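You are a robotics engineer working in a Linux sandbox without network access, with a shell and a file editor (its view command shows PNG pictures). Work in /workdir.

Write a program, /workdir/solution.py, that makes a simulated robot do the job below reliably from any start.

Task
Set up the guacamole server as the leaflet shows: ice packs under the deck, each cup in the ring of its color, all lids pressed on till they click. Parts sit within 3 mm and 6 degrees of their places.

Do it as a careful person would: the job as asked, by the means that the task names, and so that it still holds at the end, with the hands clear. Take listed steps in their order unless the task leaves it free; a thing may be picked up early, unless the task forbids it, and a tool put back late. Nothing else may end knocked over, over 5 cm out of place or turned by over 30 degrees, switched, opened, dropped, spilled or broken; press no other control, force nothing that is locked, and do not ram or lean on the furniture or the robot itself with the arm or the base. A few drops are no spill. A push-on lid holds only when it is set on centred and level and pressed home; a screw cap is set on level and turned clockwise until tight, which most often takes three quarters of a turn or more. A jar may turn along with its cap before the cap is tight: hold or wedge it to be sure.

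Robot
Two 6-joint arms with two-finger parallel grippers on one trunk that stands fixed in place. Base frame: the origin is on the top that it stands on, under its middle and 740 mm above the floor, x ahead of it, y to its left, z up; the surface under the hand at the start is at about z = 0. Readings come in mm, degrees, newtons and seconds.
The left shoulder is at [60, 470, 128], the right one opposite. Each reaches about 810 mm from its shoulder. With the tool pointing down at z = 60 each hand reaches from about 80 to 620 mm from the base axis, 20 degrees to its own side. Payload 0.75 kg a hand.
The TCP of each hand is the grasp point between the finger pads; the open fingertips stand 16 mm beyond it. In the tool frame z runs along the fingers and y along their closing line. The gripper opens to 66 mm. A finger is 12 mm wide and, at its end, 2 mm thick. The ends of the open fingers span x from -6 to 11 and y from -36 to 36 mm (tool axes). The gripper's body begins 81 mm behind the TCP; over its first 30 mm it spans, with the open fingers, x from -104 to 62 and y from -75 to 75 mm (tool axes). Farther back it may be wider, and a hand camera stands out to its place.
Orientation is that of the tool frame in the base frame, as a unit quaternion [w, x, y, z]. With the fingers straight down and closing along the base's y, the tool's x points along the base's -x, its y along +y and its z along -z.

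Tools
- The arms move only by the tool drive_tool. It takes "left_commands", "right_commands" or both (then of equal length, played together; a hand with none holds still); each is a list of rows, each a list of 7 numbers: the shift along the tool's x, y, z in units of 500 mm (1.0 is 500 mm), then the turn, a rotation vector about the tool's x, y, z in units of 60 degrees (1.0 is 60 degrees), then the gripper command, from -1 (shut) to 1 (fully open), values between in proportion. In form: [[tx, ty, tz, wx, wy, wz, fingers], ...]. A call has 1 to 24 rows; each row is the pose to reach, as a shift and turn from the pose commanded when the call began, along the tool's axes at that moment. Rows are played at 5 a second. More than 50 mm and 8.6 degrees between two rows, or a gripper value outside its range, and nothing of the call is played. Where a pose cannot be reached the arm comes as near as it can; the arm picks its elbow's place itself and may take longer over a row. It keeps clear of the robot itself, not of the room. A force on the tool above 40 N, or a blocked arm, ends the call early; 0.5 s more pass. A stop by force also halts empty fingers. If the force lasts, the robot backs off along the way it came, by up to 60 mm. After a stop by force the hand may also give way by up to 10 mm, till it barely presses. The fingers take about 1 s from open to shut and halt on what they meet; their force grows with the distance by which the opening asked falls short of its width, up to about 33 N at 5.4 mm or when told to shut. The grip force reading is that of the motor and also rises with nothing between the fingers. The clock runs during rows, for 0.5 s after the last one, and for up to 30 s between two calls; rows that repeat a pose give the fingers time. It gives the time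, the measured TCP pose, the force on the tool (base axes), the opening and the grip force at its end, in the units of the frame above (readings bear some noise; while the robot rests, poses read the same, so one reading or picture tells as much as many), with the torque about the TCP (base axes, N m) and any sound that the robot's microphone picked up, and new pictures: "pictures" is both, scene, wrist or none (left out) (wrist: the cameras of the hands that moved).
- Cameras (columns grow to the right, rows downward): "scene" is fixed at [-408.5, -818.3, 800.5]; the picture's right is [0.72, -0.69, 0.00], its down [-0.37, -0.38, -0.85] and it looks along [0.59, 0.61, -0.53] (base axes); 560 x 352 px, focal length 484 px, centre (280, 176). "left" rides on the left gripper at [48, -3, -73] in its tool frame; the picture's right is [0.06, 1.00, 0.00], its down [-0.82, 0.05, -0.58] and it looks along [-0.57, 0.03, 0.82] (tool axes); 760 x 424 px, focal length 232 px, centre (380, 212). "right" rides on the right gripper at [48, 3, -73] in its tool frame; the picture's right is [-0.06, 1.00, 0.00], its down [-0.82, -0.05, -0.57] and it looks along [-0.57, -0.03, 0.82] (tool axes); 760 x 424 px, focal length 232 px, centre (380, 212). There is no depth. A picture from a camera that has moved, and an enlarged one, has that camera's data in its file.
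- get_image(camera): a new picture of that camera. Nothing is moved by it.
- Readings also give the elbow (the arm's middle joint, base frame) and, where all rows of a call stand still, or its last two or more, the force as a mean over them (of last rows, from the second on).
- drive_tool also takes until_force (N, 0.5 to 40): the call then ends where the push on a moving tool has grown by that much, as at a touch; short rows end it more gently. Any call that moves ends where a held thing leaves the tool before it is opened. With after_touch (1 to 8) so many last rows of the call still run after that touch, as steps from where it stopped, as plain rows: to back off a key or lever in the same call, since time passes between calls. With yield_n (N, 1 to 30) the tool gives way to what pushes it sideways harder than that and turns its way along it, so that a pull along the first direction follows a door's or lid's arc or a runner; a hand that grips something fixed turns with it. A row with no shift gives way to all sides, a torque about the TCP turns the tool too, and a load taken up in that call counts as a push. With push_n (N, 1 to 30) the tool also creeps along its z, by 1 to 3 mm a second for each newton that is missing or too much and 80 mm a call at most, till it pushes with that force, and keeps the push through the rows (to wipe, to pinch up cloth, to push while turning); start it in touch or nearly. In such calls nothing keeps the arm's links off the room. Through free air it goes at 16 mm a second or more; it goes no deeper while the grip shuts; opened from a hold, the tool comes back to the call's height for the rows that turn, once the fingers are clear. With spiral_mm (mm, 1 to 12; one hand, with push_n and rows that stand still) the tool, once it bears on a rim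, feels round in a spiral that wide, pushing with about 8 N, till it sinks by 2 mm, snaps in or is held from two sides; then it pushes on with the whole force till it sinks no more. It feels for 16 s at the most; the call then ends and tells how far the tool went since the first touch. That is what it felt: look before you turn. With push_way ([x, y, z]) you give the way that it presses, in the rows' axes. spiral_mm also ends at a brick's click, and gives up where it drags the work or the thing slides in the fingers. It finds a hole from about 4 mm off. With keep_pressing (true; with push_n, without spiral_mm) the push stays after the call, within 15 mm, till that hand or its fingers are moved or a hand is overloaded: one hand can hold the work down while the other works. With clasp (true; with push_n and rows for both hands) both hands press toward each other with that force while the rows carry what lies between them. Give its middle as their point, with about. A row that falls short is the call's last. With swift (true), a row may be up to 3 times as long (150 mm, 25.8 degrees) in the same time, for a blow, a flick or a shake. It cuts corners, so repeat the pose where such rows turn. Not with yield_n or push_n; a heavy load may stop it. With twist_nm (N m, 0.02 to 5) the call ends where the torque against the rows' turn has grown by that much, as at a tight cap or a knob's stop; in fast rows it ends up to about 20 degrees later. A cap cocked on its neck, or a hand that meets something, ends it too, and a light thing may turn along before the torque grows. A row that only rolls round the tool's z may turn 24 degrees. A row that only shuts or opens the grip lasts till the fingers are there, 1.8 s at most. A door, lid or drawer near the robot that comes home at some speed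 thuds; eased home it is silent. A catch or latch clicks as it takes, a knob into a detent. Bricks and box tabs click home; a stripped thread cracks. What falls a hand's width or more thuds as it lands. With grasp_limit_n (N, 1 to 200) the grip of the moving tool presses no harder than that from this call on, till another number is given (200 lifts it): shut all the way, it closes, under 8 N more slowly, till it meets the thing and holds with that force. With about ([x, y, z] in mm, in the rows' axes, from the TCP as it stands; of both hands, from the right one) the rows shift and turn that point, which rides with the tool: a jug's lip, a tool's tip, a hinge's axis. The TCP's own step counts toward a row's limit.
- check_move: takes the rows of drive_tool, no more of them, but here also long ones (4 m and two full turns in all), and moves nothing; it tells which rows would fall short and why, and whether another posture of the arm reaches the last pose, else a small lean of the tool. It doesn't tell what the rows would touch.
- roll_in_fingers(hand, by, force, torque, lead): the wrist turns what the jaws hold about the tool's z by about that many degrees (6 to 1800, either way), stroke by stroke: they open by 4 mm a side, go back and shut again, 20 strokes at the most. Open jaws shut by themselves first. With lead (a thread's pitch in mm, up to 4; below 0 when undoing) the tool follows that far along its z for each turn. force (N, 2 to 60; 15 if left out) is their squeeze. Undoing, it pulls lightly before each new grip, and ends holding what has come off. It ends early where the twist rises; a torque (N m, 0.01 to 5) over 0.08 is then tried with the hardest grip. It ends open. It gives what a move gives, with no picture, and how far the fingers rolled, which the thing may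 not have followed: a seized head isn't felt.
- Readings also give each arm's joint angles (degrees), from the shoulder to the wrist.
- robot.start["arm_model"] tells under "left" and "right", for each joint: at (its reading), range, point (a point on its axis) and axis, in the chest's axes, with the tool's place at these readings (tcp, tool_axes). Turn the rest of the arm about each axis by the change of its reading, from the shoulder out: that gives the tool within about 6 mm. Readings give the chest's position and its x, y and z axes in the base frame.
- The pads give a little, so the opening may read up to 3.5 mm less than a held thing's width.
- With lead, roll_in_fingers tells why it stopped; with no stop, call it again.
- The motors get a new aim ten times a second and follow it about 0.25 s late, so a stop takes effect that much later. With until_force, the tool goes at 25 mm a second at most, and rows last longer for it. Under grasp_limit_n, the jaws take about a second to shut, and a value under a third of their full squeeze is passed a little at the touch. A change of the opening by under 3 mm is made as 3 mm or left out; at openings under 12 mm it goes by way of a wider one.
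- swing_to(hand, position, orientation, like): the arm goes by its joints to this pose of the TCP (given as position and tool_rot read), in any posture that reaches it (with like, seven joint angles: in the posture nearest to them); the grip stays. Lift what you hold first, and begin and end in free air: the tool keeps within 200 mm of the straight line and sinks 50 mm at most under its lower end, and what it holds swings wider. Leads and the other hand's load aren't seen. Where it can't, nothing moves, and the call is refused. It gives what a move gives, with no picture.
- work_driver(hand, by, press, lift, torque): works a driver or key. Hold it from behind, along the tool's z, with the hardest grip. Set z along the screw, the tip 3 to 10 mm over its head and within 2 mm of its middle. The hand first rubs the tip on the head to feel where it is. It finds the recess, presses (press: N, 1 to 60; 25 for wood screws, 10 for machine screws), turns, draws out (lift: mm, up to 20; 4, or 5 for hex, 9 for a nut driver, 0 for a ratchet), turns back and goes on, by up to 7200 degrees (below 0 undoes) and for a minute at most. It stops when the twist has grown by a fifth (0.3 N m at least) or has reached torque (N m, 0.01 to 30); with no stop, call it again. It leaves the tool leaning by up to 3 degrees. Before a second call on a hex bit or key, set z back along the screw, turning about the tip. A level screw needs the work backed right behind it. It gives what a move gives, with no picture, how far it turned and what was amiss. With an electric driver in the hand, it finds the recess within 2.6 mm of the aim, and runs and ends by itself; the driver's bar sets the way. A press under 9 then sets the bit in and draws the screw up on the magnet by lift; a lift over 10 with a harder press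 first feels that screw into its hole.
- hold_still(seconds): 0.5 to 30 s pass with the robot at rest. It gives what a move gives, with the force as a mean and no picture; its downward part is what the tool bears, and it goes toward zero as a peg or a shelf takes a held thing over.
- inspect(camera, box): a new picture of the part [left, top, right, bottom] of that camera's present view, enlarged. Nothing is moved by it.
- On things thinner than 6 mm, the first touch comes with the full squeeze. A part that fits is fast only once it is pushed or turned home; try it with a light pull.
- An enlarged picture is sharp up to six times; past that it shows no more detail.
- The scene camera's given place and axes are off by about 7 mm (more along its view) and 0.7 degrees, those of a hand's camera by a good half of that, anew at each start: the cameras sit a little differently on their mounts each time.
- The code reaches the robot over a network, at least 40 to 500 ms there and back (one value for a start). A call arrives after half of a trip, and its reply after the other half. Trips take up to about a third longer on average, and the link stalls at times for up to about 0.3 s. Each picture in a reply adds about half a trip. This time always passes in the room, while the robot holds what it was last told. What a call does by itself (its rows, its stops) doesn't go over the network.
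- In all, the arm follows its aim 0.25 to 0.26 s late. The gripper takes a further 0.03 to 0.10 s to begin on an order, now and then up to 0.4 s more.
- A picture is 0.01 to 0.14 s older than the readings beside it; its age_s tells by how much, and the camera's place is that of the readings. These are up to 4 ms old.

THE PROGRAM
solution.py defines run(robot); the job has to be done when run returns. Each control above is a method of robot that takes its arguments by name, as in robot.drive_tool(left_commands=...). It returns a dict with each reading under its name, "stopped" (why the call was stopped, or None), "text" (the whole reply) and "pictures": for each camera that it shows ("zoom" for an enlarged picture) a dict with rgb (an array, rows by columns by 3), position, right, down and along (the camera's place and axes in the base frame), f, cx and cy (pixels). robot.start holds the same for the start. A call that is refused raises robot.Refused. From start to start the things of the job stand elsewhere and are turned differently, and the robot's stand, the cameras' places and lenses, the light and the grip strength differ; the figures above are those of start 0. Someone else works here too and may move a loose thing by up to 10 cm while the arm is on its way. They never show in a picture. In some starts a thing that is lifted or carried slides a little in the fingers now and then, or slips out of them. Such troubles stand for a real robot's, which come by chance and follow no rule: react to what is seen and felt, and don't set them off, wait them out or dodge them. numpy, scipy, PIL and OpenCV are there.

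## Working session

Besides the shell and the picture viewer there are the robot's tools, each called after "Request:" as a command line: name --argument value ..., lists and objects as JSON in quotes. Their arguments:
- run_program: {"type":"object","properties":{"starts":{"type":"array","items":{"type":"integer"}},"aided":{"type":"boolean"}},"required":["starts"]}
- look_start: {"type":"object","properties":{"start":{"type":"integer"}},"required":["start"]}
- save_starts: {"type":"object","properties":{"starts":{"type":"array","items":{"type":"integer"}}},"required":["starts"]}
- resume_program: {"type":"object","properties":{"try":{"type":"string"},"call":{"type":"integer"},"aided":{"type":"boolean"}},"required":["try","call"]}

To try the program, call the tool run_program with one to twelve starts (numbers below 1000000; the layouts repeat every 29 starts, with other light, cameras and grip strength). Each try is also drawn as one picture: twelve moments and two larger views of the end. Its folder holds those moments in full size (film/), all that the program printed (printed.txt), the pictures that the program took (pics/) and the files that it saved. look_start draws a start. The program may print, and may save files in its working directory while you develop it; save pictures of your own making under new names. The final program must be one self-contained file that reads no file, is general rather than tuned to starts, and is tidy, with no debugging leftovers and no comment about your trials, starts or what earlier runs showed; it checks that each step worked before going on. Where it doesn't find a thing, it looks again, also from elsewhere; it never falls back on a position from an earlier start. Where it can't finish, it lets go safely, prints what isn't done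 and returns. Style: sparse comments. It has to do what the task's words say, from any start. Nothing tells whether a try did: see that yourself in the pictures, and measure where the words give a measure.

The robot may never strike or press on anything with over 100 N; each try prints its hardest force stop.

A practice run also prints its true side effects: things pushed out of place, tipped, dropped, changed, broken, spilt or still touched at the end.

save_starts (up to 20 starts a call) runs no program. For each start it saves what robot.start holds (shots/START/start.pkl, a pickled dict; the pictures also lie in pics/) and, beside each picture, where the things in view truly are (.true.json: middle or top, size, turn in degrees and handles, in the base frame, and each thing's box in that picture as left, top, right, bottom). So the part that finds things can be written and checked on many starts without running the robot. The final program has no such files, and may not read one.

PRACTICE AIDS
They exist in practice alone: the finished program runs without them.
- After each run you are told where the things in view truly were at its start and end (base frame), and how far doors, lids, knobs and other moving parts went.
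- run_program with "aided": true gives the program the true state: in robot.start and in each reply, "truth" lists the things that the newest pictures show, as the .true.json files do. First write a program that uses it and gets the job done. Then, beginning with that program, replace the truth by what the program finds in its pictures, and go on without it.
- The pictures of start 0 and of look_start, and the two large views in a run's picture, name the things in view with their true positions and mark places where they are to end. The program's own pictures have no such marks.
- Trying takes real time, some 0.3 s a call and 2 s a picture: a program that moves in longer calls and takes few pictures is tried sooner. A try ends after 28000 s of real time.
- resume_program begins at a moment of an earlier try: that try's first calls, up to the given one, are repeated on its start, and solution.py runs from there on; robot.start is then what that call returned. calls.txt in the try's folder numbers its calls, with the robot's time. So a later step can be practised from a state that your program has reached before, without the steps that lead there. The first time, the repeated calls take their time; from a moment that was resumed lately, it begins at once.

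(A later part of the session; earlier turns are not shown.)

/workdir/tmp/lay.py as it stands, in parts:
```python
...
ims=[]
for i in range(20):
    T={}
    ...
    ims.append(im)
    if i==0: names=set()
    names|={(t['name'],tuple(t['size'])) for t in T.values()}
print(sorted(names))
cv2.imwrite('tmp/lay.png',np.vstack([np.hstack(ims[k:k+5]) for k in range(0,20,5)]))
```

```bash
cd /workdir && sed -e 's/for i in range(20):/for i in list(range(20,29))+[0]:/; s/if i==0: names=set()/if i==20: names=set()/; s/range(0,20,5)/range(0,10,5)/' tmp/lay.py > tmp/lay2.py && python3 tmp/lay2.py
cat > solution.py <<'E'
import numpy as np, pickle
from scipy.spatial.transform import Rotation as Rot
def pose(r,h):
    q=r[h+'_tool_rot']
    return np.array(r[h+'_position'],float),Rot.from_quat([q[1],q[2],q[3],q[0]]).as_matrix()
DOWN=np.diag([-1.,1,-1])
def ori(yaw,pitch=0):
    return Rot.from_euler('z',yaw,degrees=True).as_matrix()@Rot.from_euler('y',-pitch,degrees=True).as_matrix()@DOWN
def run(robot):
    cmd={h:pose(robot.start,h) for h in('left','right')}
    log=[]
    def go(h,p,R,g=1,**k):
        p0,R0=cmd[h]
        d=R0.T@(np.array(p,float)-p0);w=Rot.from_matrix(R0.T@R).as_rotvec(degrees=True)
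        n=int(max(np.linalg.norm(d)/40,np.linalg.norm(w)/8))+1
        rows=[[*(d*(i+1)/n/500),*(w*(i+1)/n/60),g] for i in range(n)]
        r=robot.drive_tool(**{h+'_commands':rows},**k)
        cmd[h]=(np.array(p,float),R)
        print('GO',h,p);print(r['text']);log.append(r)
        return r
    def ins(c,b):
        r=robot.inspect(camera=c,box=b);log.append(r);print(r['text'],{k:(v.shape if k=='rgb' else v) for k,v in r['pictures']['zoom'].items()},list(r))
    print(dir(robot))
    go('left',[330,400,200],ori(-30),pictures='both')
    ins('scene',[110,10,290,190])
    ins('scene',[120,20,210,110])
    ins('scene',[180,30,270,120])
    ins('scene',[140,90,230,180])
    go('left',[193,263,150],ori(-60,-30),pictures='both')
    ins('left',[190,0,570,212])
    go('left',[193,263,80],ori(-60,0),pictures='both')
    ins('left',[190,0,570,212])
    go('left',[280,40,150],ori(-60,-20),pictures='both')
    ins('left',[190,0,570,212])
    go('left',[260,70,100],ori(-60,10),pictures='both')
    ins('left',[190,0,570,212])
    go('left',[470,252,70],ori(-27,0),pictures='both')
    ins('left',[190,0,570,212])
    go('right',[310,-235,60],ori(45,0),pictures='both')
    ins('right',[190,0,570,212])
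    ins('right',[300,40,460,200])
    go('right',[360,-340,90],ori(25,0),pictures='both')
    ins('right',[300,40,460,200])
    pickle.dump(log,open('log.pkl','wb'))
E
python3 - <<'E'
import json
for t in json.load(open('/workdir/shots/3/pics/000_scene.true.json'))['things']: print(t)
E
```

```text
20 16 tub:237,63,-179 pack:462,269,-172 pack:433,55,-29 deck:239,285,15 leaf:638,25,-90 {0.0} 232.3 232.3 483.6 [-778.9  988.6 1031.2] [-0.1, 0.0, 128.1]
21 16 tub:218,18,17 pack:417,330,-130 pack:453,130,-6 deck:153,256,-172 leaf:616,-7,-90 {0.0} 232.3 232.3 483.6 [-330.9  882.4 1548.2] [-0.0, 0.1, 127.7]
22 16 tub:191,138,169 pack:447,404,9 pack:446,255,0 deck:285,420,-74 leaf:624,137,-94 {0.0} 232.3 232.3 483.6 [-304.5  110.4 1442.6] [-0.1, 0.0, 128.0]
23 16 tub:235,244,176 pack:511,483,-135 pack:439,299,26 deck:308,558,0 {0.0} 232.3 232.3 483.6 [-273.4 -779.5 1004.6] [-0.1, -0.1, 128.0]
24 16 tub:315,75,-88 pack:518,406,27 pack:478,221,8 deck:268,397,-136 leaf:635,80,-90 {0.0} 232.3 232.3 483.6 [-207.6 1063.1  951.1] [-0.2, -0.1, 127.8]
25 16 tub:309,-13,-93 pack:389,186,132 pack:126,56,153 deck:175,261,-174 {0.0} 232.3 232.3 393.2 [-127.1  -92.5 1088.2] [-0.1, -0.0, 128.3]
26 16 tub:318,-50,-92 pack:514,312,-49 pack:480,74,-9 deck:237,236,-78 leaf:636,-17,-89 {0.0} 232.3 232.3 425.1 [-104.7  541.3  906.9] [0.1, -0.1, 128.0]
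27 16 tub:188,16,-5 pack:356,287,63 pack:398,57,28 deck:121,253,-152 leaf:583,-70,-90 {0.0} 232.3 232.3 483.6 [-547.1  673.3 1083. ] [-0.2, -0.0, 127.8]
28 16 tub:257,-70,-90 pack:486,206,8 pack:418,14,6 deck:184,265,48 {0.0} 232.3 232.3 352.1 [-71.3 532.3 919.5] [0.1, -0.2, 127.9]
0 16 tub:211,104,10 pack:496,426,-174 pack:470,132,-26 deck:271,387,-123 leaf:641,68,-92 {0.0} 232.3 232.3 483.6 [-408.5 -818.3  800.5] [-0.1, 0.2, 128.0]
[('cup deck', (230.0, 166.0, 35.0)), ('cup lid', (64.0, 64.0, 21.0)), ('green cup', (57.0, 57.0, 46.0)), ('guacamole server leaflet', (420.0, 193.0, 265.0)), ('ice pack', (52.0, 130.0, 20.0)), ('ice tub', (230.0, 166.0, 50.0)), ('pit collar', (54.0, 54.0, 24.0)), ('purple cup', (57.0, 57.0, 46.0)), ('red cup', (57.0, 57.0, 46.0)), ('tall glass', (40.0, 40.0, 90.0)), ('white cup', (57.0, 57.0, 46.0)), ('yellow cup', (57.0, 57.0, 46.0))]
{'name': 'ice tub', 'centre': [307.0, -20.0, 25.0], 'size': [230.0, 166.0, 50.0], 'yaw': -90.0, 'tilt': 0, 'foot_top_z': [0.0, 50.0], 'box': [222, 133, 311, 214]}
{'name': 'ice pack', 'centre': [490.0, 252.0, 10.0], 'size': [52.0, 130.0, 20.0], 'yaw': -117.0, 'tilt': 0, 'foot_top_z': [0.0, 20.0], 'box': [149, 176, 175, 217]}
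{'name': 'ice pack', 'centre': [460.0, 34.0, 10.0], 'size': [52.0, 130.0, 20.0], 'yaw': 165.0, 'tilt': 0, 'foot_top_z': [0.0, 20.0], 'box': [200, 144, 243, 168]}
{'name': 'cup deck', 'centre': [193.0, 263.0, 18.0], 'size': [230.0, 166.0, 35.0], 'yaw': -115.0, 'tilt': 0, 'foot_top_z': [0.0, 35.0], 'box': [179, 222, 276, 298]}
{'name': 'green cup', 'centre': [364.0, -340.0, 23.0], 'size': [57.0, 57.0, 46.0], 'yaw': 13.0, 'tilt': 0, 'foot_top_z': [0.0, 46.0], 'box': [312, 97, 329, 116]}
{'name': 'red cup', 'centre': [257.0, -371.0, 23.0], 'size': [57.0, 57.0, 46.0], 'yaw': 4.0, 'tilt': 0, 'foot_top_z': [0.0, 46.0], 'box': [342, 108, 360, 128]}
{'name': 'purple cup', 'centre': [446.0, -193.0, 23.0], 'size': [57.0, 57.0, 46.0], 'yaw': -127.0, 'tilt': 0, 'foot_top_z': [0.0, 46.0], 'box': [264, 108, 282, 128]}
{'name': 'yellow cup', 'centre': [571.0, -309.0, 23.0], 'size': [57.0, 57.0, 46.0], 'yaw': -15.0, 'tilt': 0, 'foot_top_z': [0.0, 46.0], 'box': [262, 72, 276, 91]}
{'name': 'white cup', 'centre': [162.0, -156.0, 23.0], 'size': [57.0, 57.0, 46.0], 'yaw': -53.0, 'tilt': 0, 'foot_top_z': [0.0, 46.0], 'box': [323, 161, 342, 182]}
{'name': 'cup lid', 'centre': [117.0, 26.0, 11.0], 'size': [64.0, 64.0, 21.0], 'yaw': 109.0, 'tilt': 0, 'foot_top_z': [0.0, 21.0], 'box': [293, 212, 314, 232]}
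{'name': 'cup lid', 'centre': [194.0, -253.0, 11.0], 'size': [64.0, 64.0, 21.0], 'yaw': -90.0, 'tilt': 0, 'foot_top_z': [0.0, 21.0], 'box': [333, 145, 352, 161]}
{'name': 'cup lid', 'centre': [97.0, -286.0, 11.0], 'size': [64.0, 64.0, 21.0], 'yaw': 10.0, 'tilt': 0, 'foot_top_z': [0.0, 21.0], 'box': [363, 155, 383, 172]}
{'name': 'cup lid', 'centre': [472.0, -353.0, 11.0], 'size': [64.0, 64.0, 21.0], 'yaw': -133.0, 'tilt': 0, 'foot_top_z': [0.0, 21.0], 'box': [291, 86, 308, 100]}
{'name': 'cup lid', 'centre': [313.0, -234.0, 11.0], 'size': [64.0, 64.0, 21.0], 'yaw': -2.0, 'tilt': 0, 'foot_top_z': [0.0, 21.0], 'box': [301, 128, 320, 143]}
{'name': 'guacamole server leaflet', 'centre': [623.0, -37.0, 133.0], 'size': [420.0, 193.0, 265.0], 'yaw': -89.0, 'tilt': 0, 'foot_top_z': [0.0, 265.0], 'box': [123, 21, 266, 175]}
{'name': 'tall glass', 'centre': [427.0, -498.0, 45.0], 'size': [40.0, 40.0, 90.0], 'yaw': -90.0, 'tilt': 0, 'foot_top_z': [0.0, 90.0], 'box': [329, 57, 343, 82]}
```

View /workdir/tmp/lay.png

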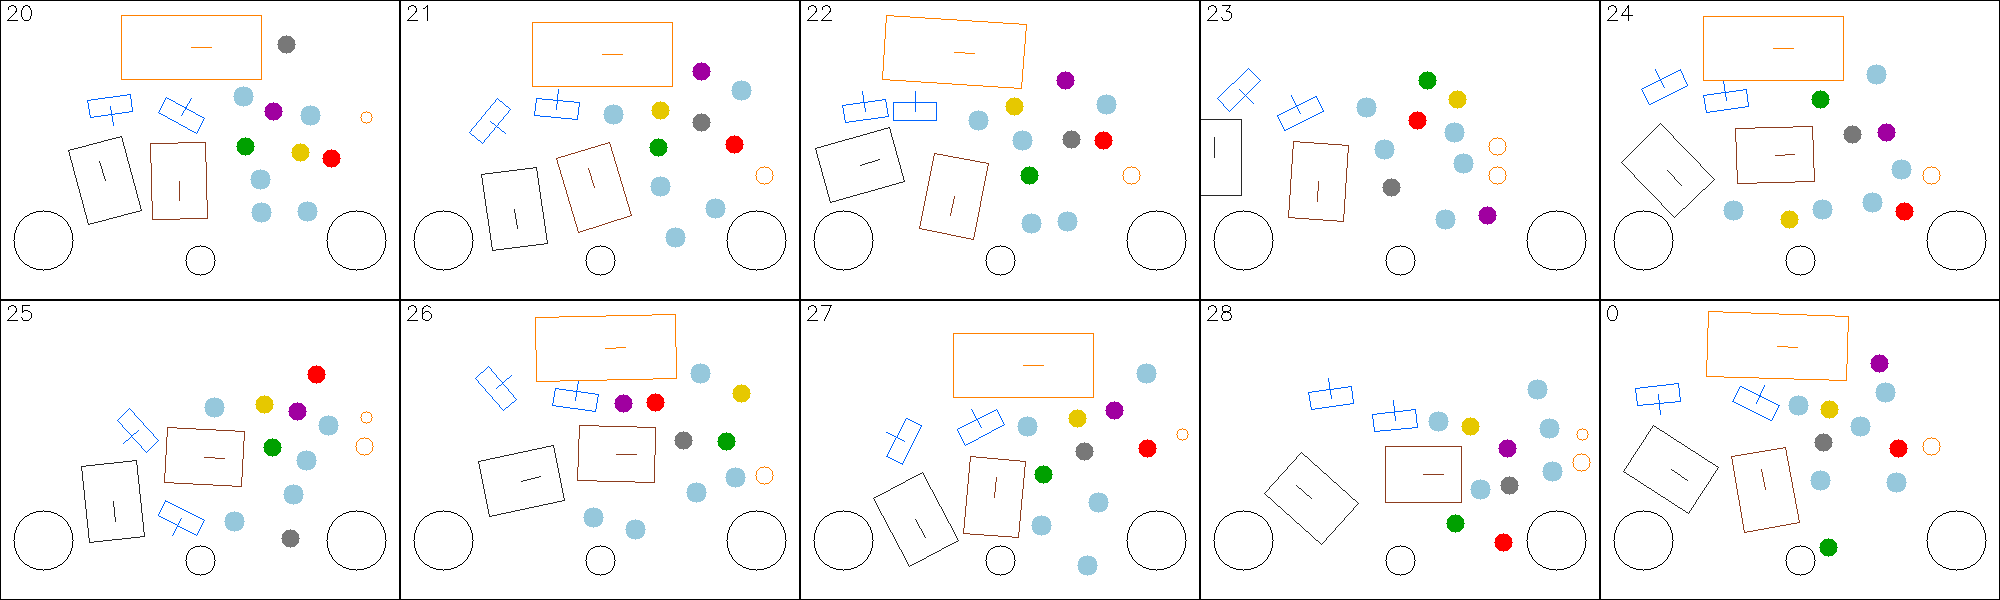

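Request:
run_program --starts '[3]' --aided true

```text
start 3: the program ran to its end; ended at 21 s after 20 calls; force stops 0; side effects: none; picture: runs/003_start3/film.png
truly, at the start (base frame, mm): ice tub middle [307.0, -20.0, 25.0], turned -90.0 degrees; ice pack middle [490.0, 252.0, 10.0], turned -117.0 degrees; ice pack middle [460.0, 34.0, 10.0], turned 165.0 degrees; cup deck middle [193.0, 263.0, 18.0], turned -115.0 degrees; green cup middle [364.0, -340.0, 23.0], turned 13.0 degrees; red cup middle [257.0, -371.0, 23.0], turned 4.0 degrees; purple cup middle [446.0, -193.0, 23.0], turned -127.0 degrees; yellow cup middle [571.0, -309.0, 23.0], turned -15.0 degrees; white cup middle [162.0, -156.0, 23.0], turned -53.0 degrees; cup lid middle [117.0, 26.0, 11.0], turned 109.0 degrees; cup lid middle [194.0, -253.0, 11.0], turned -90.0 degrees; cup lid middle [97.0, -286.0, 11.0], turned 10.0 degrees; cup lid middle [472.0, -353.0, 11.0], turned -133.0 degrees; cup lid middle [313.0, -234.0, 11.0], turned -2.0 degrees; guacamole server leaflet middle [623.0, -37.0, 133.0], turned -89.0 degrees; tall glass middle [427.0, -498.0, 45.0], turned -90.0 degrees
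truly, at the end (base frame, mm): ice tub middle [307.0, -20.0, 25.0], turned -90.0 degrees; ice pack middle [490.0, 252.0, 10.0], turned -117.0 degrees; ice pack middle [460.0, 34.0, 10.0], turned 165.0 degrees; cup deck middle [193.0, 263.0, 18.0], turned -115.0 degrees; green cup middle [364.0, -340.0, 23.0], turned 13.0 degrees; red cup middle [257.0, -371.0, 23.0], turned 4.0 degrees; purple cup middle [446.0, -193.0, 23.0], turned -127.0 degrees; yellow cup middle [571.0, -309.0, 23.0], turned -15.0 degrees; white cup middle [162.0, -156.0, 23.0], turned -53.0 degrees; cup lid middle [117.0, 26.0, 11.0], turned 109.0 degrees; cup lid middle [194.0, -253.0, 11.0], turned -90.0 degrees; cup lid middle [97.0, -286.0, 11.0], turned 10.0 degrees; cup lid middle [472.0, -353.0, 11.0], turned -133.0 degrees; cup lid middle [313.0, -234.0, 11.0], turned -2.0 degrees; pit collar middle [342.0, -493.0, 12.0], turned -90.0 degrees; tall glass middle [427.0, -498.0, 45.0], turned -90.0 degrees
7, 0.7, 69.8, 0.3]
left_elbow: [221.8, 386.1, 373.0]
right_position: [310.4, -235.7, 60.7]
right_tool_rot: [0.002, -0.379, 0.926, 0.001]
right_ft_force: [3.0, 1.9, 2.0]
right_wrist_torque: [-0.17, 0.21, -0.01]
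right_gripper_width: 66.0
right_grasp_force: 0.1
right_joint angles: [43.1, 5.5, 0.0, 116.8, 0.0, 57.4, -1.4]
right_elbow: [124.0, -410.1, 421.0]
right joints allow a turn about the tool's z of: [170.0, -170.0]
chest position: [-0.0, 0.2, 127.8]
chest axes: [[1.0, 0.0, 0.0], [0.0, 1.0, 0.0], [0.0, 0.0, 1.0]]
2.00 times; it has an f, cx and cy of its own {'position': array([ 273.7, -266.7,  133.1]), 'right': array([-6.574e-01,  7.536e-01, -7.000e-04]), 'down': array([0.6136, 0.5359, 0.58  ]), 'along': array([ 0.4373,  0.3808, -0.8147]), 'f': 464.6, 'cx': 380.0, 'cy': 424.0, 'age_s': 0.019, 'rgb': (424, 760, 3)} ['stopped', 'text', '2.00 times; it has an f, cx and cy of its own', 'truth', 'pictures']
2.65 times; it has an f, cx and cy of its own {'position': array([ 273.6, -266.7,  133. ]), 'right': array([-6.574e-01,  7.535e-01, -7.000e-04]), 'down': array([0.6136, 0.5359, 0.5799]), 'along': array([ 0.4373,  0.3808, -0.8147]), 'f': 615.6, 'cx': 380.0, 'cy': 455.8, 'age_s': 0.022, 'rgb': (424, 760, 3)} ['stopped', 'text', '2.65 times; it has an f, cx and cy of its own', 'truth', 'pictures']
GO right [360, -340, 90]
time_s: 20.0
left_position: [471.5, 252.6, 70.6]
left_tool_rot: [0.0, 0.233, 0.973, -0.006]
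left_ft_force: [-7.6, 4.2, 0.8]
left_wrist_torque: [-0.06, -0.23, 0.0]
left_gripper_width: 66.0
left_grasp_force: 0.0
left_joint angles: [27.6, 25.5, 0.0, 84.6, 0.7, 69.8, 0.3]
left_elbow: [222.1, 385.1, 373.1]
right_position: [357.8, -339.6, 85.3]
right_tool_rot: [-0.006, -0.216, 0.976, 0.0]
right_ft_force: [1.9, 0.9, -6.7]
right_wrist_torque: [0.15, -0.18, -0.03]
right_gripper_width: 66.0
right_grasp_force: 0.0
right_joint angles: [23.5, 0.8, 0.0, 117.5, 0.3, 62.5, -1.7]
right_elbow: [117.9, -445.0, 426.9]
right joints allow a turn about the tool's z of: [170.0, -170.0]
chest position: [-0.0, 0.2, 127.8]
chest axes: [[1.0, 0.0, 0.0], [0.0, 1.0, 0.0], [0.0, 0.0, 1.0]]
2.65 times; it has an f, cx and cy of its own {'position': array([ 314.9, -356.2,  159.7]), 'right': array([-0.3673,  0.9301,  0.0031]), 'down': array([0.7677, 0.3013, 0.5654]), 'along': array([ 0.525 ,  0.21  , -0.8248]), 'f': 615.6, 'cx': 380.0, 'cy': 455.8, 'age_s': 0.022, 'rgb': (424, 760, 3)} ['stopped', 'text', '2.65 times; it has an f, cx and cy of its own', 'truth', 'pictures']
```

```bash
cd /workdir; ls runs/003_start3 runs/003_start3/pics | head -120 | tr '\n' ' '; head -1 runs/003_start3/printed.txt; grep -E "^GO|left_position|left_tool_rot|left_ft|times" runs/003_start3/printed.txt | cut -c1-100 | head -50; cat runs/003_start3/calls.txt
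```

```text
runs/003_start3: calls.txt film film.png log.pkl pics printed.txt solution.py  runs/003_start3/pics: 000_left.json 000_left.png 000_right.json 000_right.png 000_scene.json 000_scene.png 001_left.json 001_left.png 001_scene.json 001_scene.png 002_zoom.json 002_zoom.png 003_zoom.json 003_zoom.png 004_zoom.json 004_zoom.png 005_zoom.json 005_zoom.png 006_left.json 006_left.png 006_scene.json 006_scene.png 007_zoom.json 007_zoom.png 008_left.json 008_left.png 008_scene.json 008_scene.png 009_zoom.json 009_zoom.png 010_left.json 010_left.png 010_scene.json 010_scene.png 011_zoom.json 011_zoom.png 012_left.json 012_left.png 012_scene.json 012_scene.png 013_zoom.json 013_zoom.png 014_left.json 014_left.png 014_scene.json 014_scene.png 015_zoom.json 015_zoom.png 016_right.json 016_right.png 016_scene.json 016_scene.png 017_zoom.json 017_zoom.png 018_zoom.json 018_zoom.png 019_right.json 019_right.png 019_scene.json 019_scene.png 020_zoom.json 020_zoom.png ['Refused', '__class__', '__copy__', '__deepcopy__', '__delattr__', '__dict__', '__dir__', '__doc__', '__eq__', '__firstlineno__', '__format__', '__ge__', '__getattr__', '__getattribute__', '__getstate__', '__gt__', '__hash__', '__init__', '__init_subclass__', '__le__', '__lt__', '__module__', '__ne__', '__new__', '__reduce__', '__reduce_ex__', '__repr__', '__setattr__', '__sizeof__', '__static_attributes__', '__str__', '__subclasshook__', '__weakref__', '_answer', '_n', 'start']
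GO left [330, 400, 200]
left_position: [331.0, 399.0, 199.7]
left_tool_rot: [-0.002, 0.257, 0.966, -0.003]
left_ft_force: [8.4, -1.5, 4.3]
1.96 times; it has an f, cx and cy of its own {'position': array([-294.8,  578.3, 1245.4]), 'right':
3.91 times; it has an f, cx and cy of its own {'position': array([-294.8,  578.3, 1245.4]), 'right':
3.91 times; it has an f, cx and cy of its own {'position': array([-294.8,  578.3, 1245.4]), 'right':
3.91 times; it has an f, cx and cy of its own {'position': array([-294.8,  578.3, 1245.4]), 'right':
GO left [193, 263, 150]
left_position: [192.3, 265.5, 151.0]
left_tool_rot: [-0.219, 0.484, 0.837, 0.13]
left_ft_force: [-3.6, 7.3, -3.1]
2.00 times; it has an f, cx and cy of its own {'position': array([187.4, 268.4, 237.2]), 'right': ar
GO left [193, 263, 80]
left_position: [194.3, 261.6, 81.0]
left_tool_rot: [-0.001, 0.501, 0.865, 0.003]
left_ft_force: [4.3, -6.7, 0.0]
2.00 times; it has an f, cx and cy of its own {'position': array([168.7, 301.2, 152.9]), 'right': ar
GO left [280, 40, 150]
left_position: [283.0, 40.0, 151.8]
left_tool_rot: [-0.148, 0.493, 0.853, 0.088]
left_ft_force: [-7.8, 16.2, -5.0]
2.00 times; it has an f, cx and cy of its own {'position': array([271.2,  55.2, 237. ]), 'right': ar
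GO left [260, 70, 100]
left_position: [261.0, 69.8, 95.7]
left_tool_rot: [0.07, 0.498, 0.863, -0.039]
left_ft_force: [5.5, -11.7, -0.7]
2.00 times; it has an f, cx and cy of its own {'position': array([229.7, 119.4, 159.6]), 'right': ar
GO left [470, 252, 70]
left_position: [469.7, 253.9, 70.3]
left_tool_rot: [0.0, 0.233, 0.973, -0.006]
left_ft_force: [-10.5, 5.2, -0.6]
2.00 times; it has an f, cx and cy of its own {'position': array([427.9, 273. , 142.7]), 'right': ar
GO right [310, -235, 60]
left_position: [471.2, 252.8, 70.4]
left_tool_rot: [0.0, 0.233, 0.973, -0.006]
left_ft_force: [-9.1, 4.6, -0.4]
2.00 times; it has an f, cx and cy of its own {'position': array([ 273.7, -266.7,  133.1]), 'right':
2.65 times; it has an f, cx and cy of its own {'position': array([ 273.6, -266.7,  133. ]), 'right':
GO right [360, -340, 90]
left_position: [471.5, 252.6, 70.6]
left_tool_rot: [0.0, 0.233, 0.973, -0.006]
left_ft_force: [-7.6, 4.2, 0.8]
2.65 times; it has an f, cx and cy of its own {'position': array([ 314.9, -356.2,  159.7]), 'right':
1 2.5 s drive_tool
2 2.8 s inspect
3 3.3 s inspect
4 3.6 s inspect
5 3.9 s inspect
6 5.8 s drive_tool
7 6.2 s inspect
8 7.8 s drive_tool
9 8.2 s inspect
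10 10.4 s drive_tool
11 10.8 s inspect
12 12.6 s drive_tool
13 12.9 s inspect
14 15.2 s drive_tool
15 15.5 s inspect
16 17.7 s drive_tool
17 18.1 s inspect
18 18.4 s inspect
19 20.0 s drive_tool
20 20.3 s inspect
```

```bash
cd /workdir && cat > tmp/mont.py <<'E'
import sys
from PIL import Image, ImageDraw
out=sys.argv[1];cols=int(sys.argv[2]);sc=float(sys.argv[3]);fs=sys.argv[4:]
ims=[Image.open(f).convert('RGB') for f in fs]
ims=[i.resize((int(i.width*sc),int(i.height*sc)),Image.LANCZOS) for i in ims]
w=max(i.width for i in ims);h=max(i.height for i in ims)
W=Image.new('RGB',(w*cols,h*((len(ims)+cols-1)//cols)))
for k,im in enumerate(ims):
    ImageDraw.Draw(im).text((3,im.height-12),fs[k].split('/')[-1],fill=(255,255,0))
    W.paste(im,((k%cols)*w,(k//cols)*h))
W.save(out)
E
cd runs/003_start3/pics; python3 /workdir/tmp/mont.py /workdir/tmp/a.png 2 1.6 002_zoom.png 003_zoom.png 004_zoom.png 005_zoom.png;  python3 /workdir/tmp/mont.py /workdir/tmp/b.png 2 1 006_left.png 007_zoom.png 008_left.png 009_zoom.png 010_left.png 011_zoom.png 012_left.png 013_zoom.png; python3 /workdir/tmp/mont.py /workdir/tmp/c.png 2 1 014_left.png 015_zoom.png 016_right.png 017_zoom.png 019_right.png 020_zoom.png
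```

```text
(no output)
```

View /workdir/tmp/a.png

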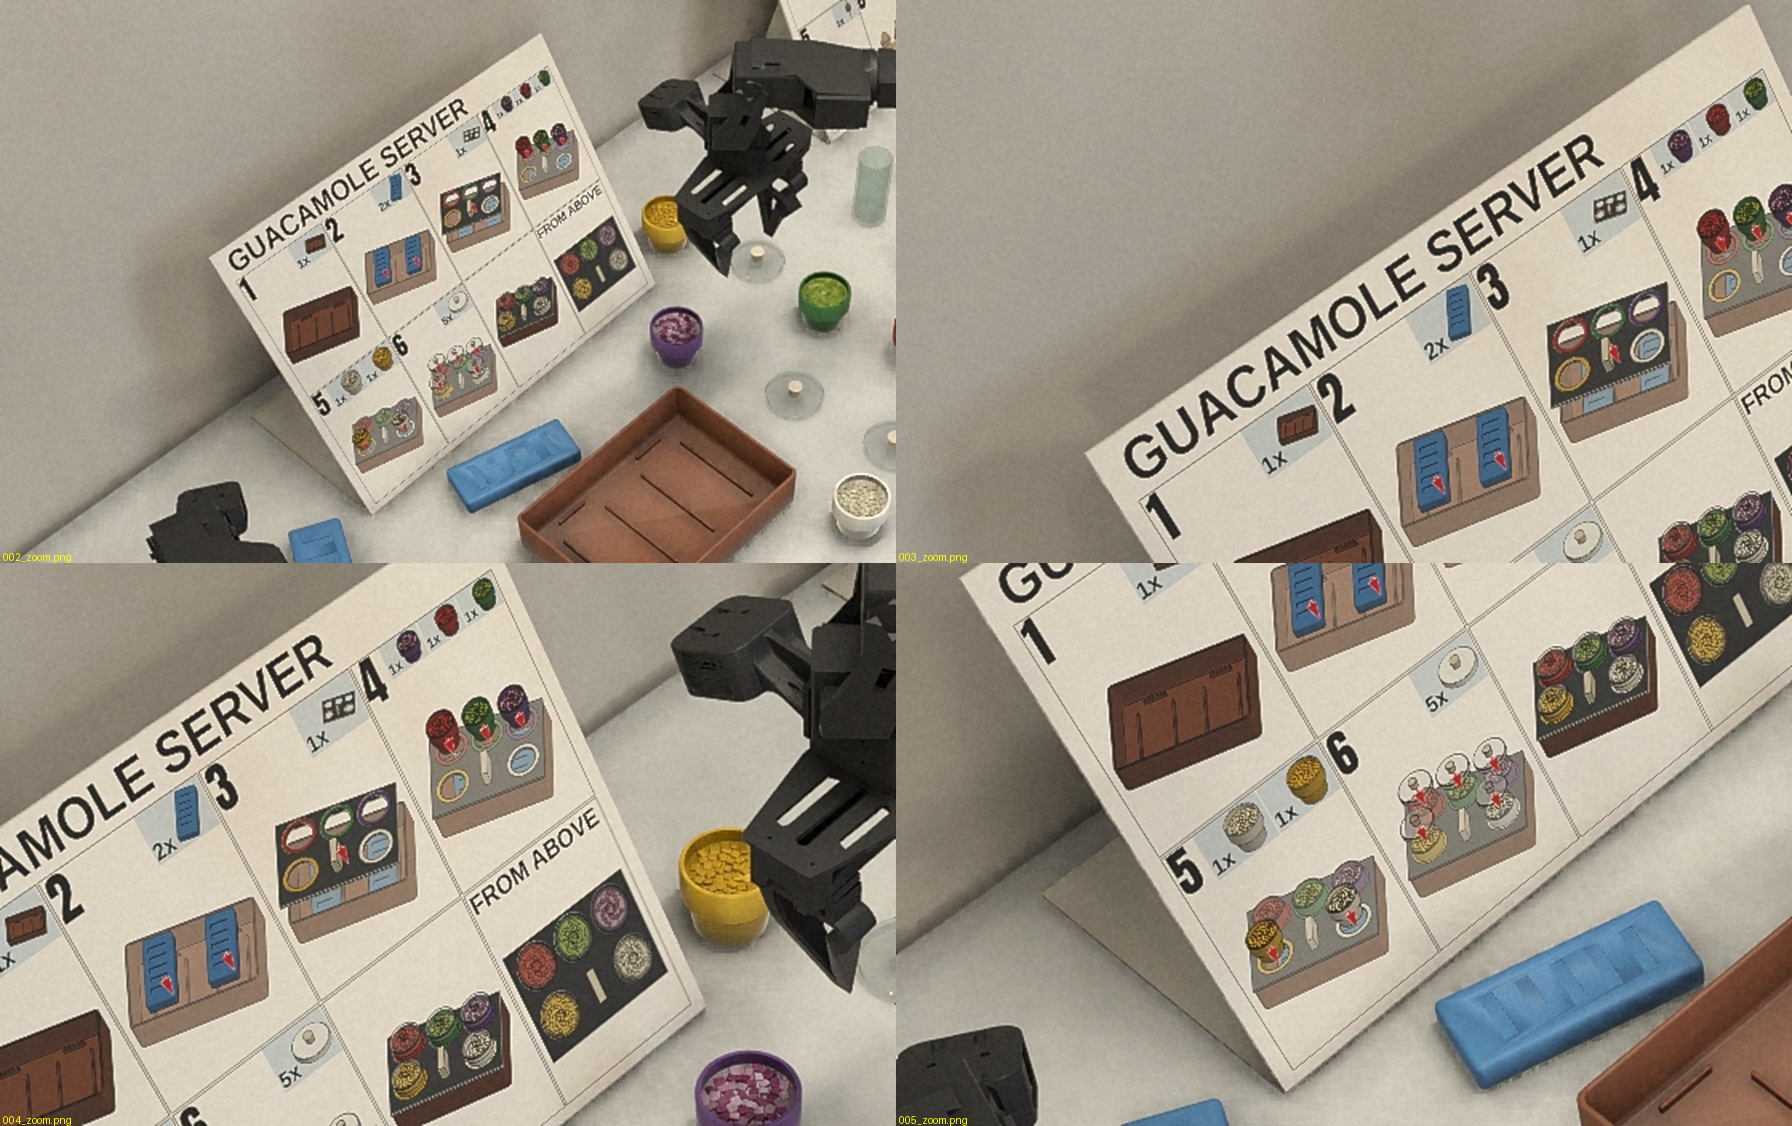

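View /workdir/tmp/b.png

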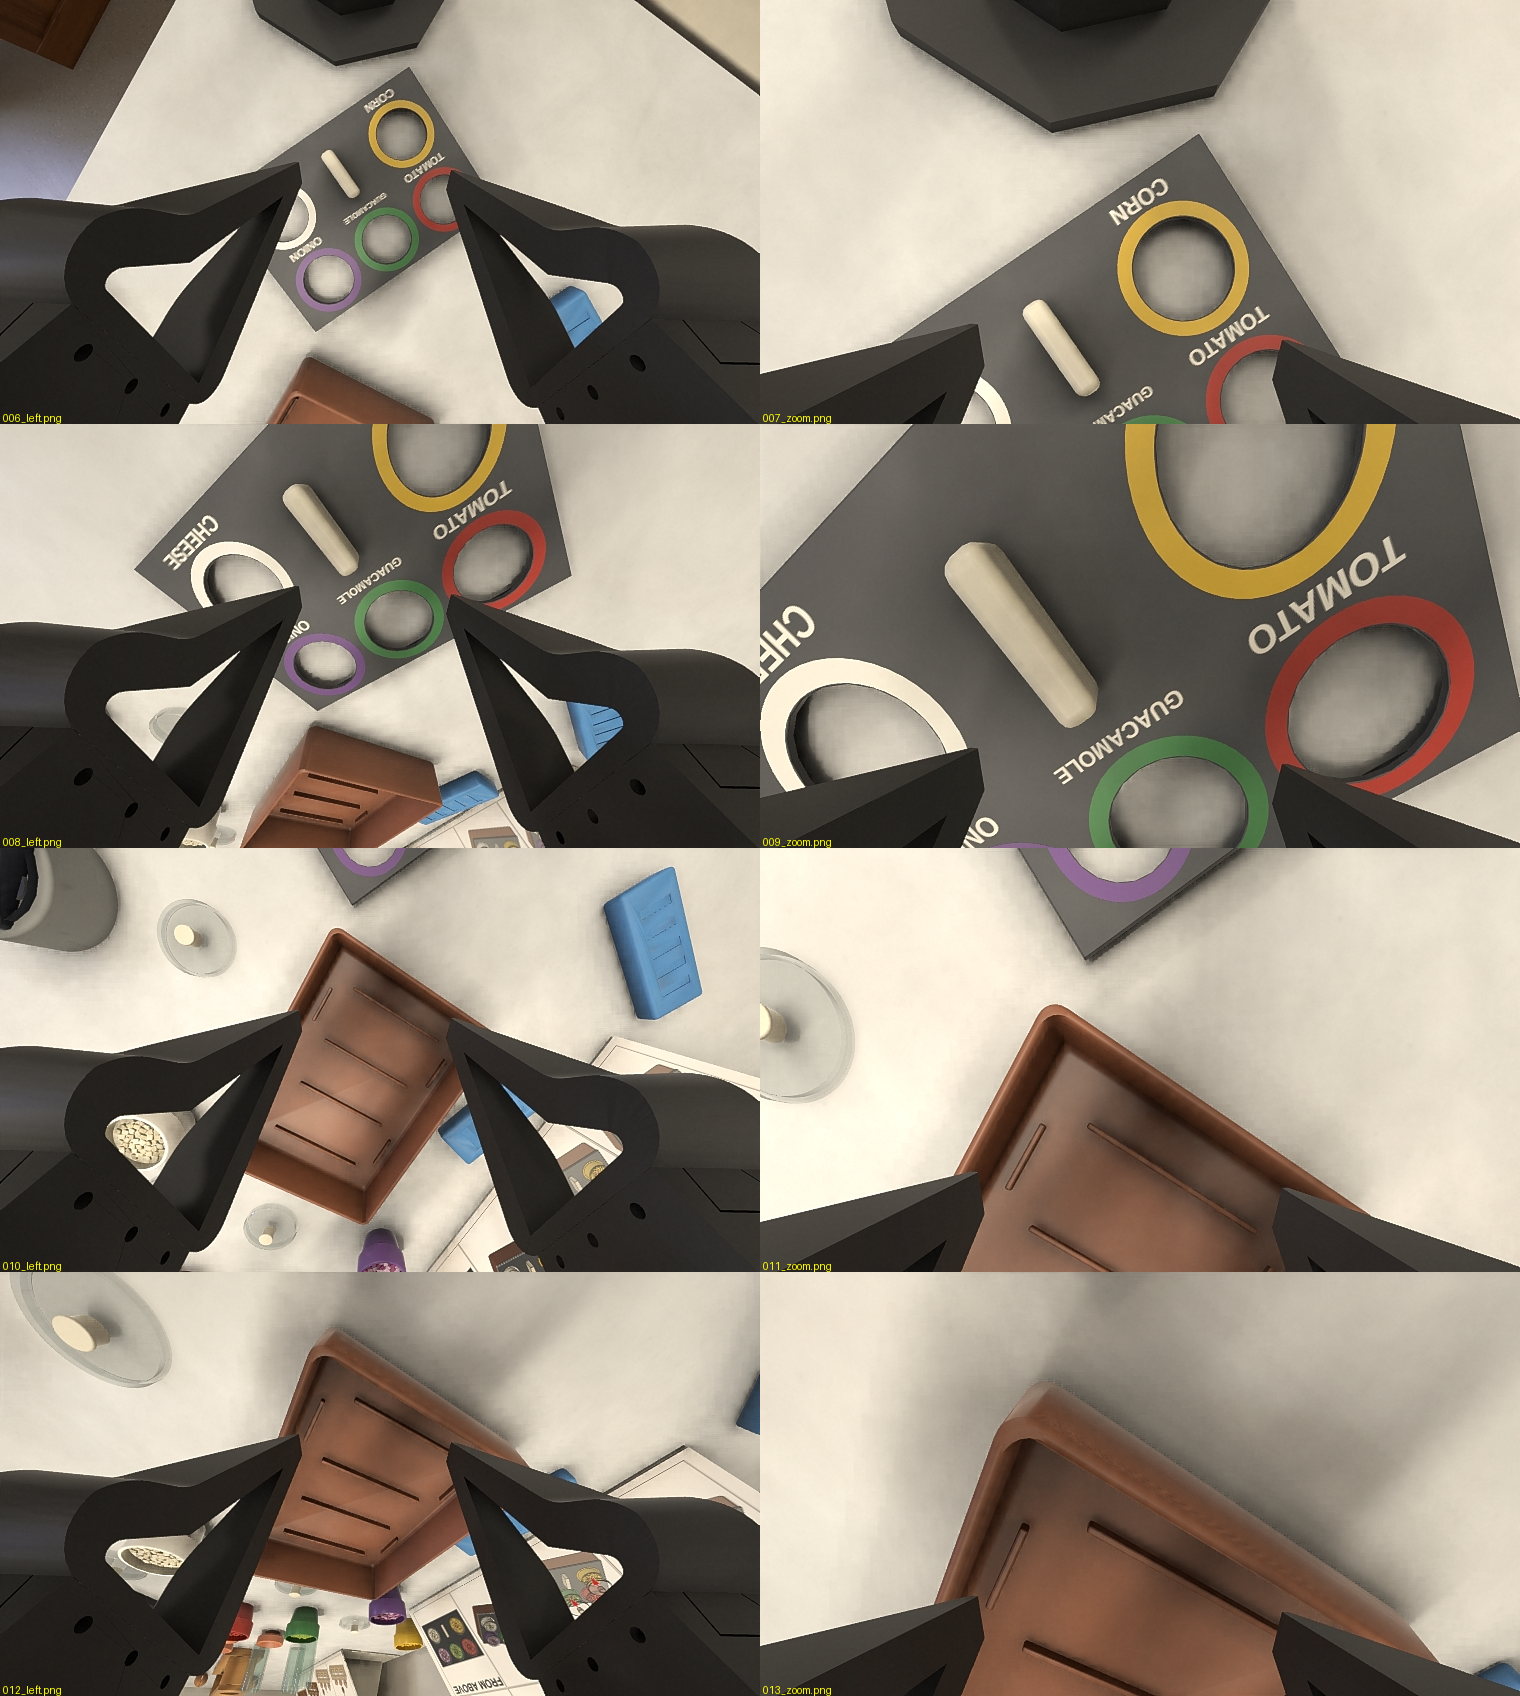

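View /workdir/tmp/c.png

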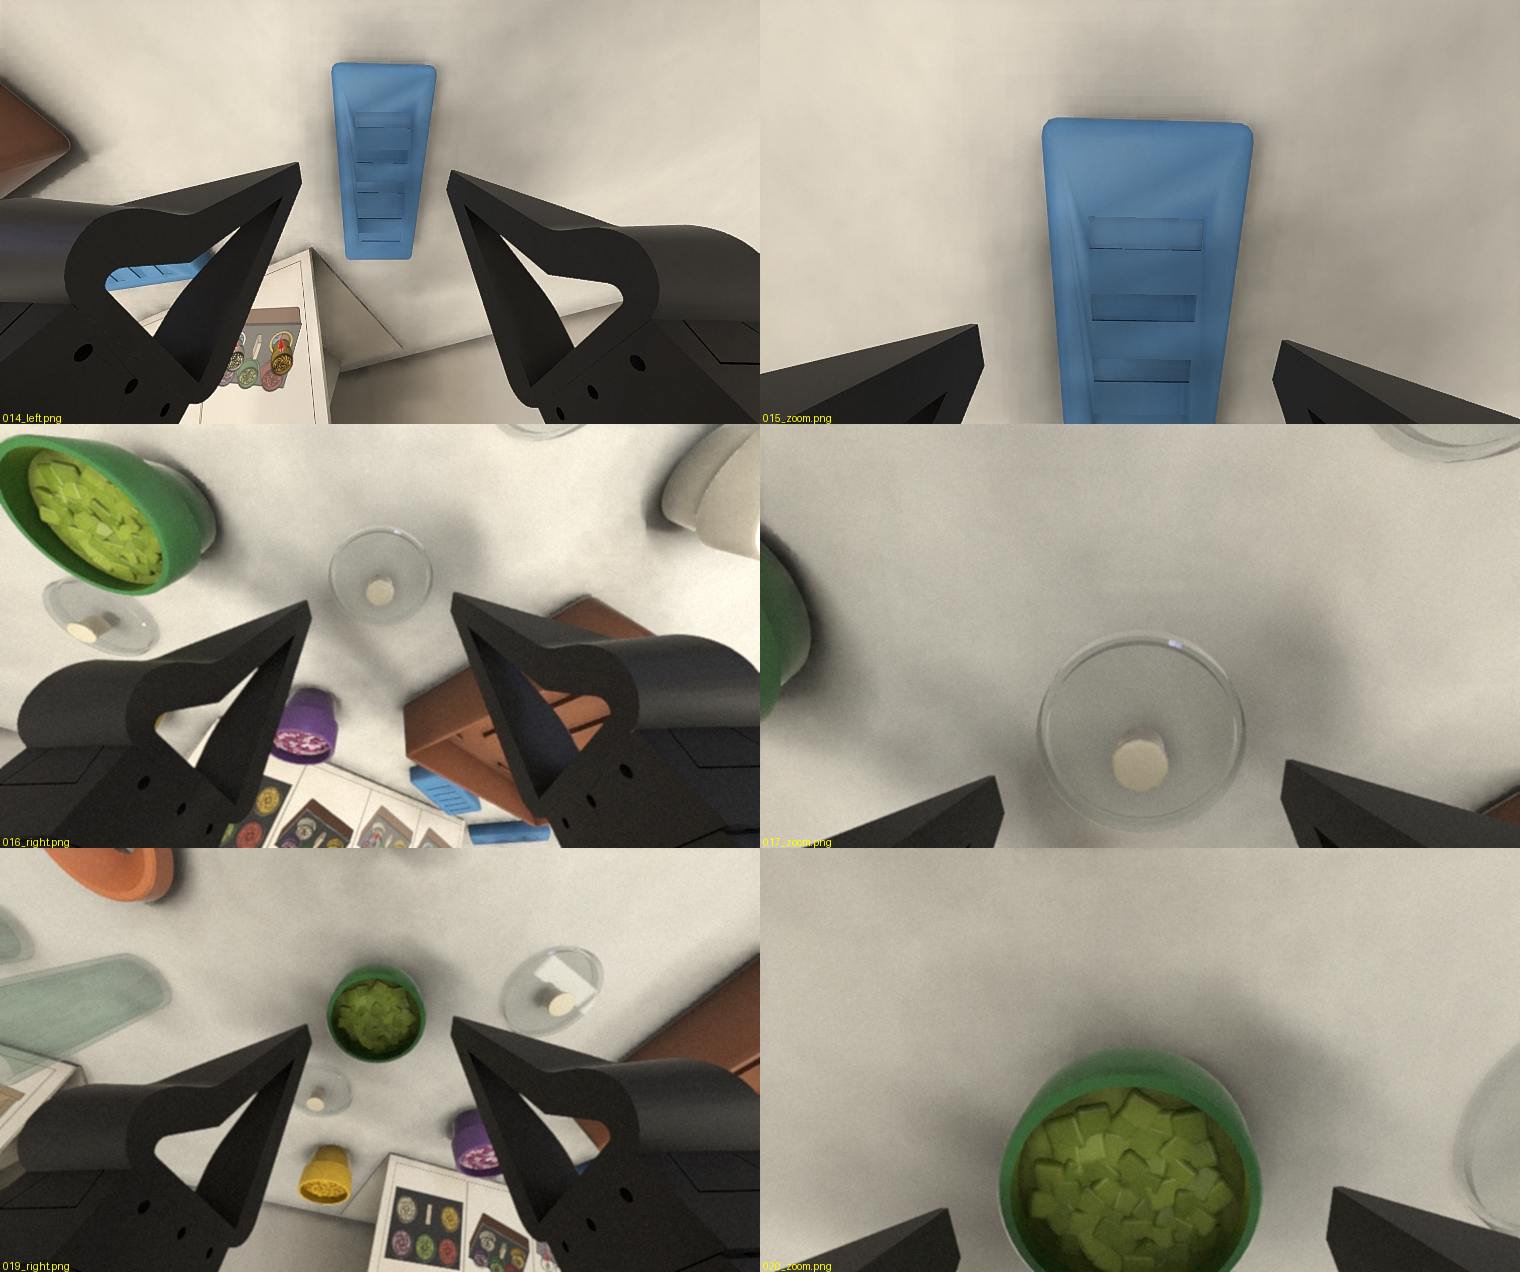

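```bash
cd /workdir && mkdir -p dev && cat > dev/x0.py <<'E'
import numpy as np, pickle, time
from scipy.spatial.transform import Rotation as Rot
np.set_printoptions(precision=2,suppress=True,linewidth=200)
def pose(r,h):
    q=r[h+'_tool_rot']
    return np.array(r[h+'_position'],float),Rot.from_quat([q[1],q[2],q[3],q[0]]).as_matrix()
DOWN=np.diag([-1.,1,-1])
def ori(yaw,pitch=0,roll=0):
    return Rot.from_euler('ZYX',[yaw,-pitch,roll],degrees=True).as_matrix()@DOWN
class X:
    def __init__(s,robot):
        s.robot=robot;s.cmd={h:pose(robot.start,h) for h in('left','right')};s.log=[];s.g={'left':1,'right':1};s.last=robot.start
    def show(s,h,r,tag=''):
        p,R=pose(r,h);c,Rc=s.cmd[h]
        print(tag,h[0],'t',r['time_s'],'cmd',c,'err',p-c,Rot.from_matrix(R@Rc.T).as_rotvec(degrees=True),'F',r[h+'_ft_force'],'w',r[h+'_gripper_width'],r[h+'_grasp_force'],r['stopped'] or '')
    def go(s,h,p=None,R=None,g=None,step=40,hold=0,tag='',**k):
        p0,R0=s.cmd[h]
        p=p0 if p is None else np.array(p,float);R=R0 if R is None else R
        if g is not None:s.g[h]=g
        d=R0.T@(p-p0);w=Rot.from_matrix(R0.T@R).as_rotvec(degrees=True)
        n=int(max(np.linalg.norm(d)/step,np.linalg.norm(w)/8))+1
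        rows=[[*(d*(i+1)/n/500),*(w*(i+1)/n/60),s.g[h]] for i in range(n)]
        rows+=[rows[-1]]*hold
        r=s.robot.drive_tool(**{h+'_commands':rows},**k)
        s.cmd[h]=(p,R);r['tag']=tag;r['hand']=h;r['cmd']=(p,R)
        s.show(h,r,tag);s.log.append(r);s.last=r
        return r
    def by(s,h,d,**k): return s.go(h,s.cmd[h][0]+d,**k)
    def ins(s,c,b):
        r=s.robot.inspect(camera=c,box=b);r['cam']=c;s.log.append(r);return r
    def save(s): pickle.dump(s.log,open('log.pkl','wb'))
E
cat dev/x0.py > solution.py; cat >> solution.py <<'E'
def run(robot):
    x=X(robot);h='right'
    print(robot.check_move(right_commands=[[0,0,0,0,0,0,1]]))
    print(robot.check_move(right_commands=[[-1,0,0,0,0,0,1]]))
    print({k:v for k,v in robot.get_image(camera='right').items() if k not in('pictures','truth')})
    x.go(h,[130,-70,150],ori(80,20))
    for i in range(6): x.show(h,robot.hold_still(seconds=0.5),'hold')
    for i in range(3): x.show(h,robot.hold_still(seconds=4),'hold')
    x.go(h,[400,-250,120],ori(35))
    for i in range(4): x.go(h,tag='same')
    for d in ([1,0,0],[1,0,0],[1,0,0],[-1,0,0],[-1,0,0],[-1,0,0],[0,2,0],[0,2,0],[0,-2,0],[0,-2,0],[0,0,-2],[0,0,-2],[0,0,2],[0,0,2],[0,0,-20],[0,0,20]): x.by(h,d,tag=str(d))
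    x.go(h,[400,-265,50],g=-1,hold=5)
    r=x.go(h,[400,-265,0],step=5,until_force=8);print(r['text'])
    print(robot.check_move(right_commands=[[-1,0,0,0,0,0,1]])['text'])
    x.cmd[h]=pose(r,h)
    for i in range(2): x.go(h,tag='same')
    for i in range(5): x.by(h,[0,0,-2])
    for i in range(2): x.go(h,tag='same')
    x.by(h,[0,0,20])
    r=x.go(h,push_n=10,hold=10);print(r['text'])
    x.cmd[h]=pose(r,h)
    x.by(h,[0,0,60])
    x.go(h,tag='same')
E
```

```text
(no output)
```

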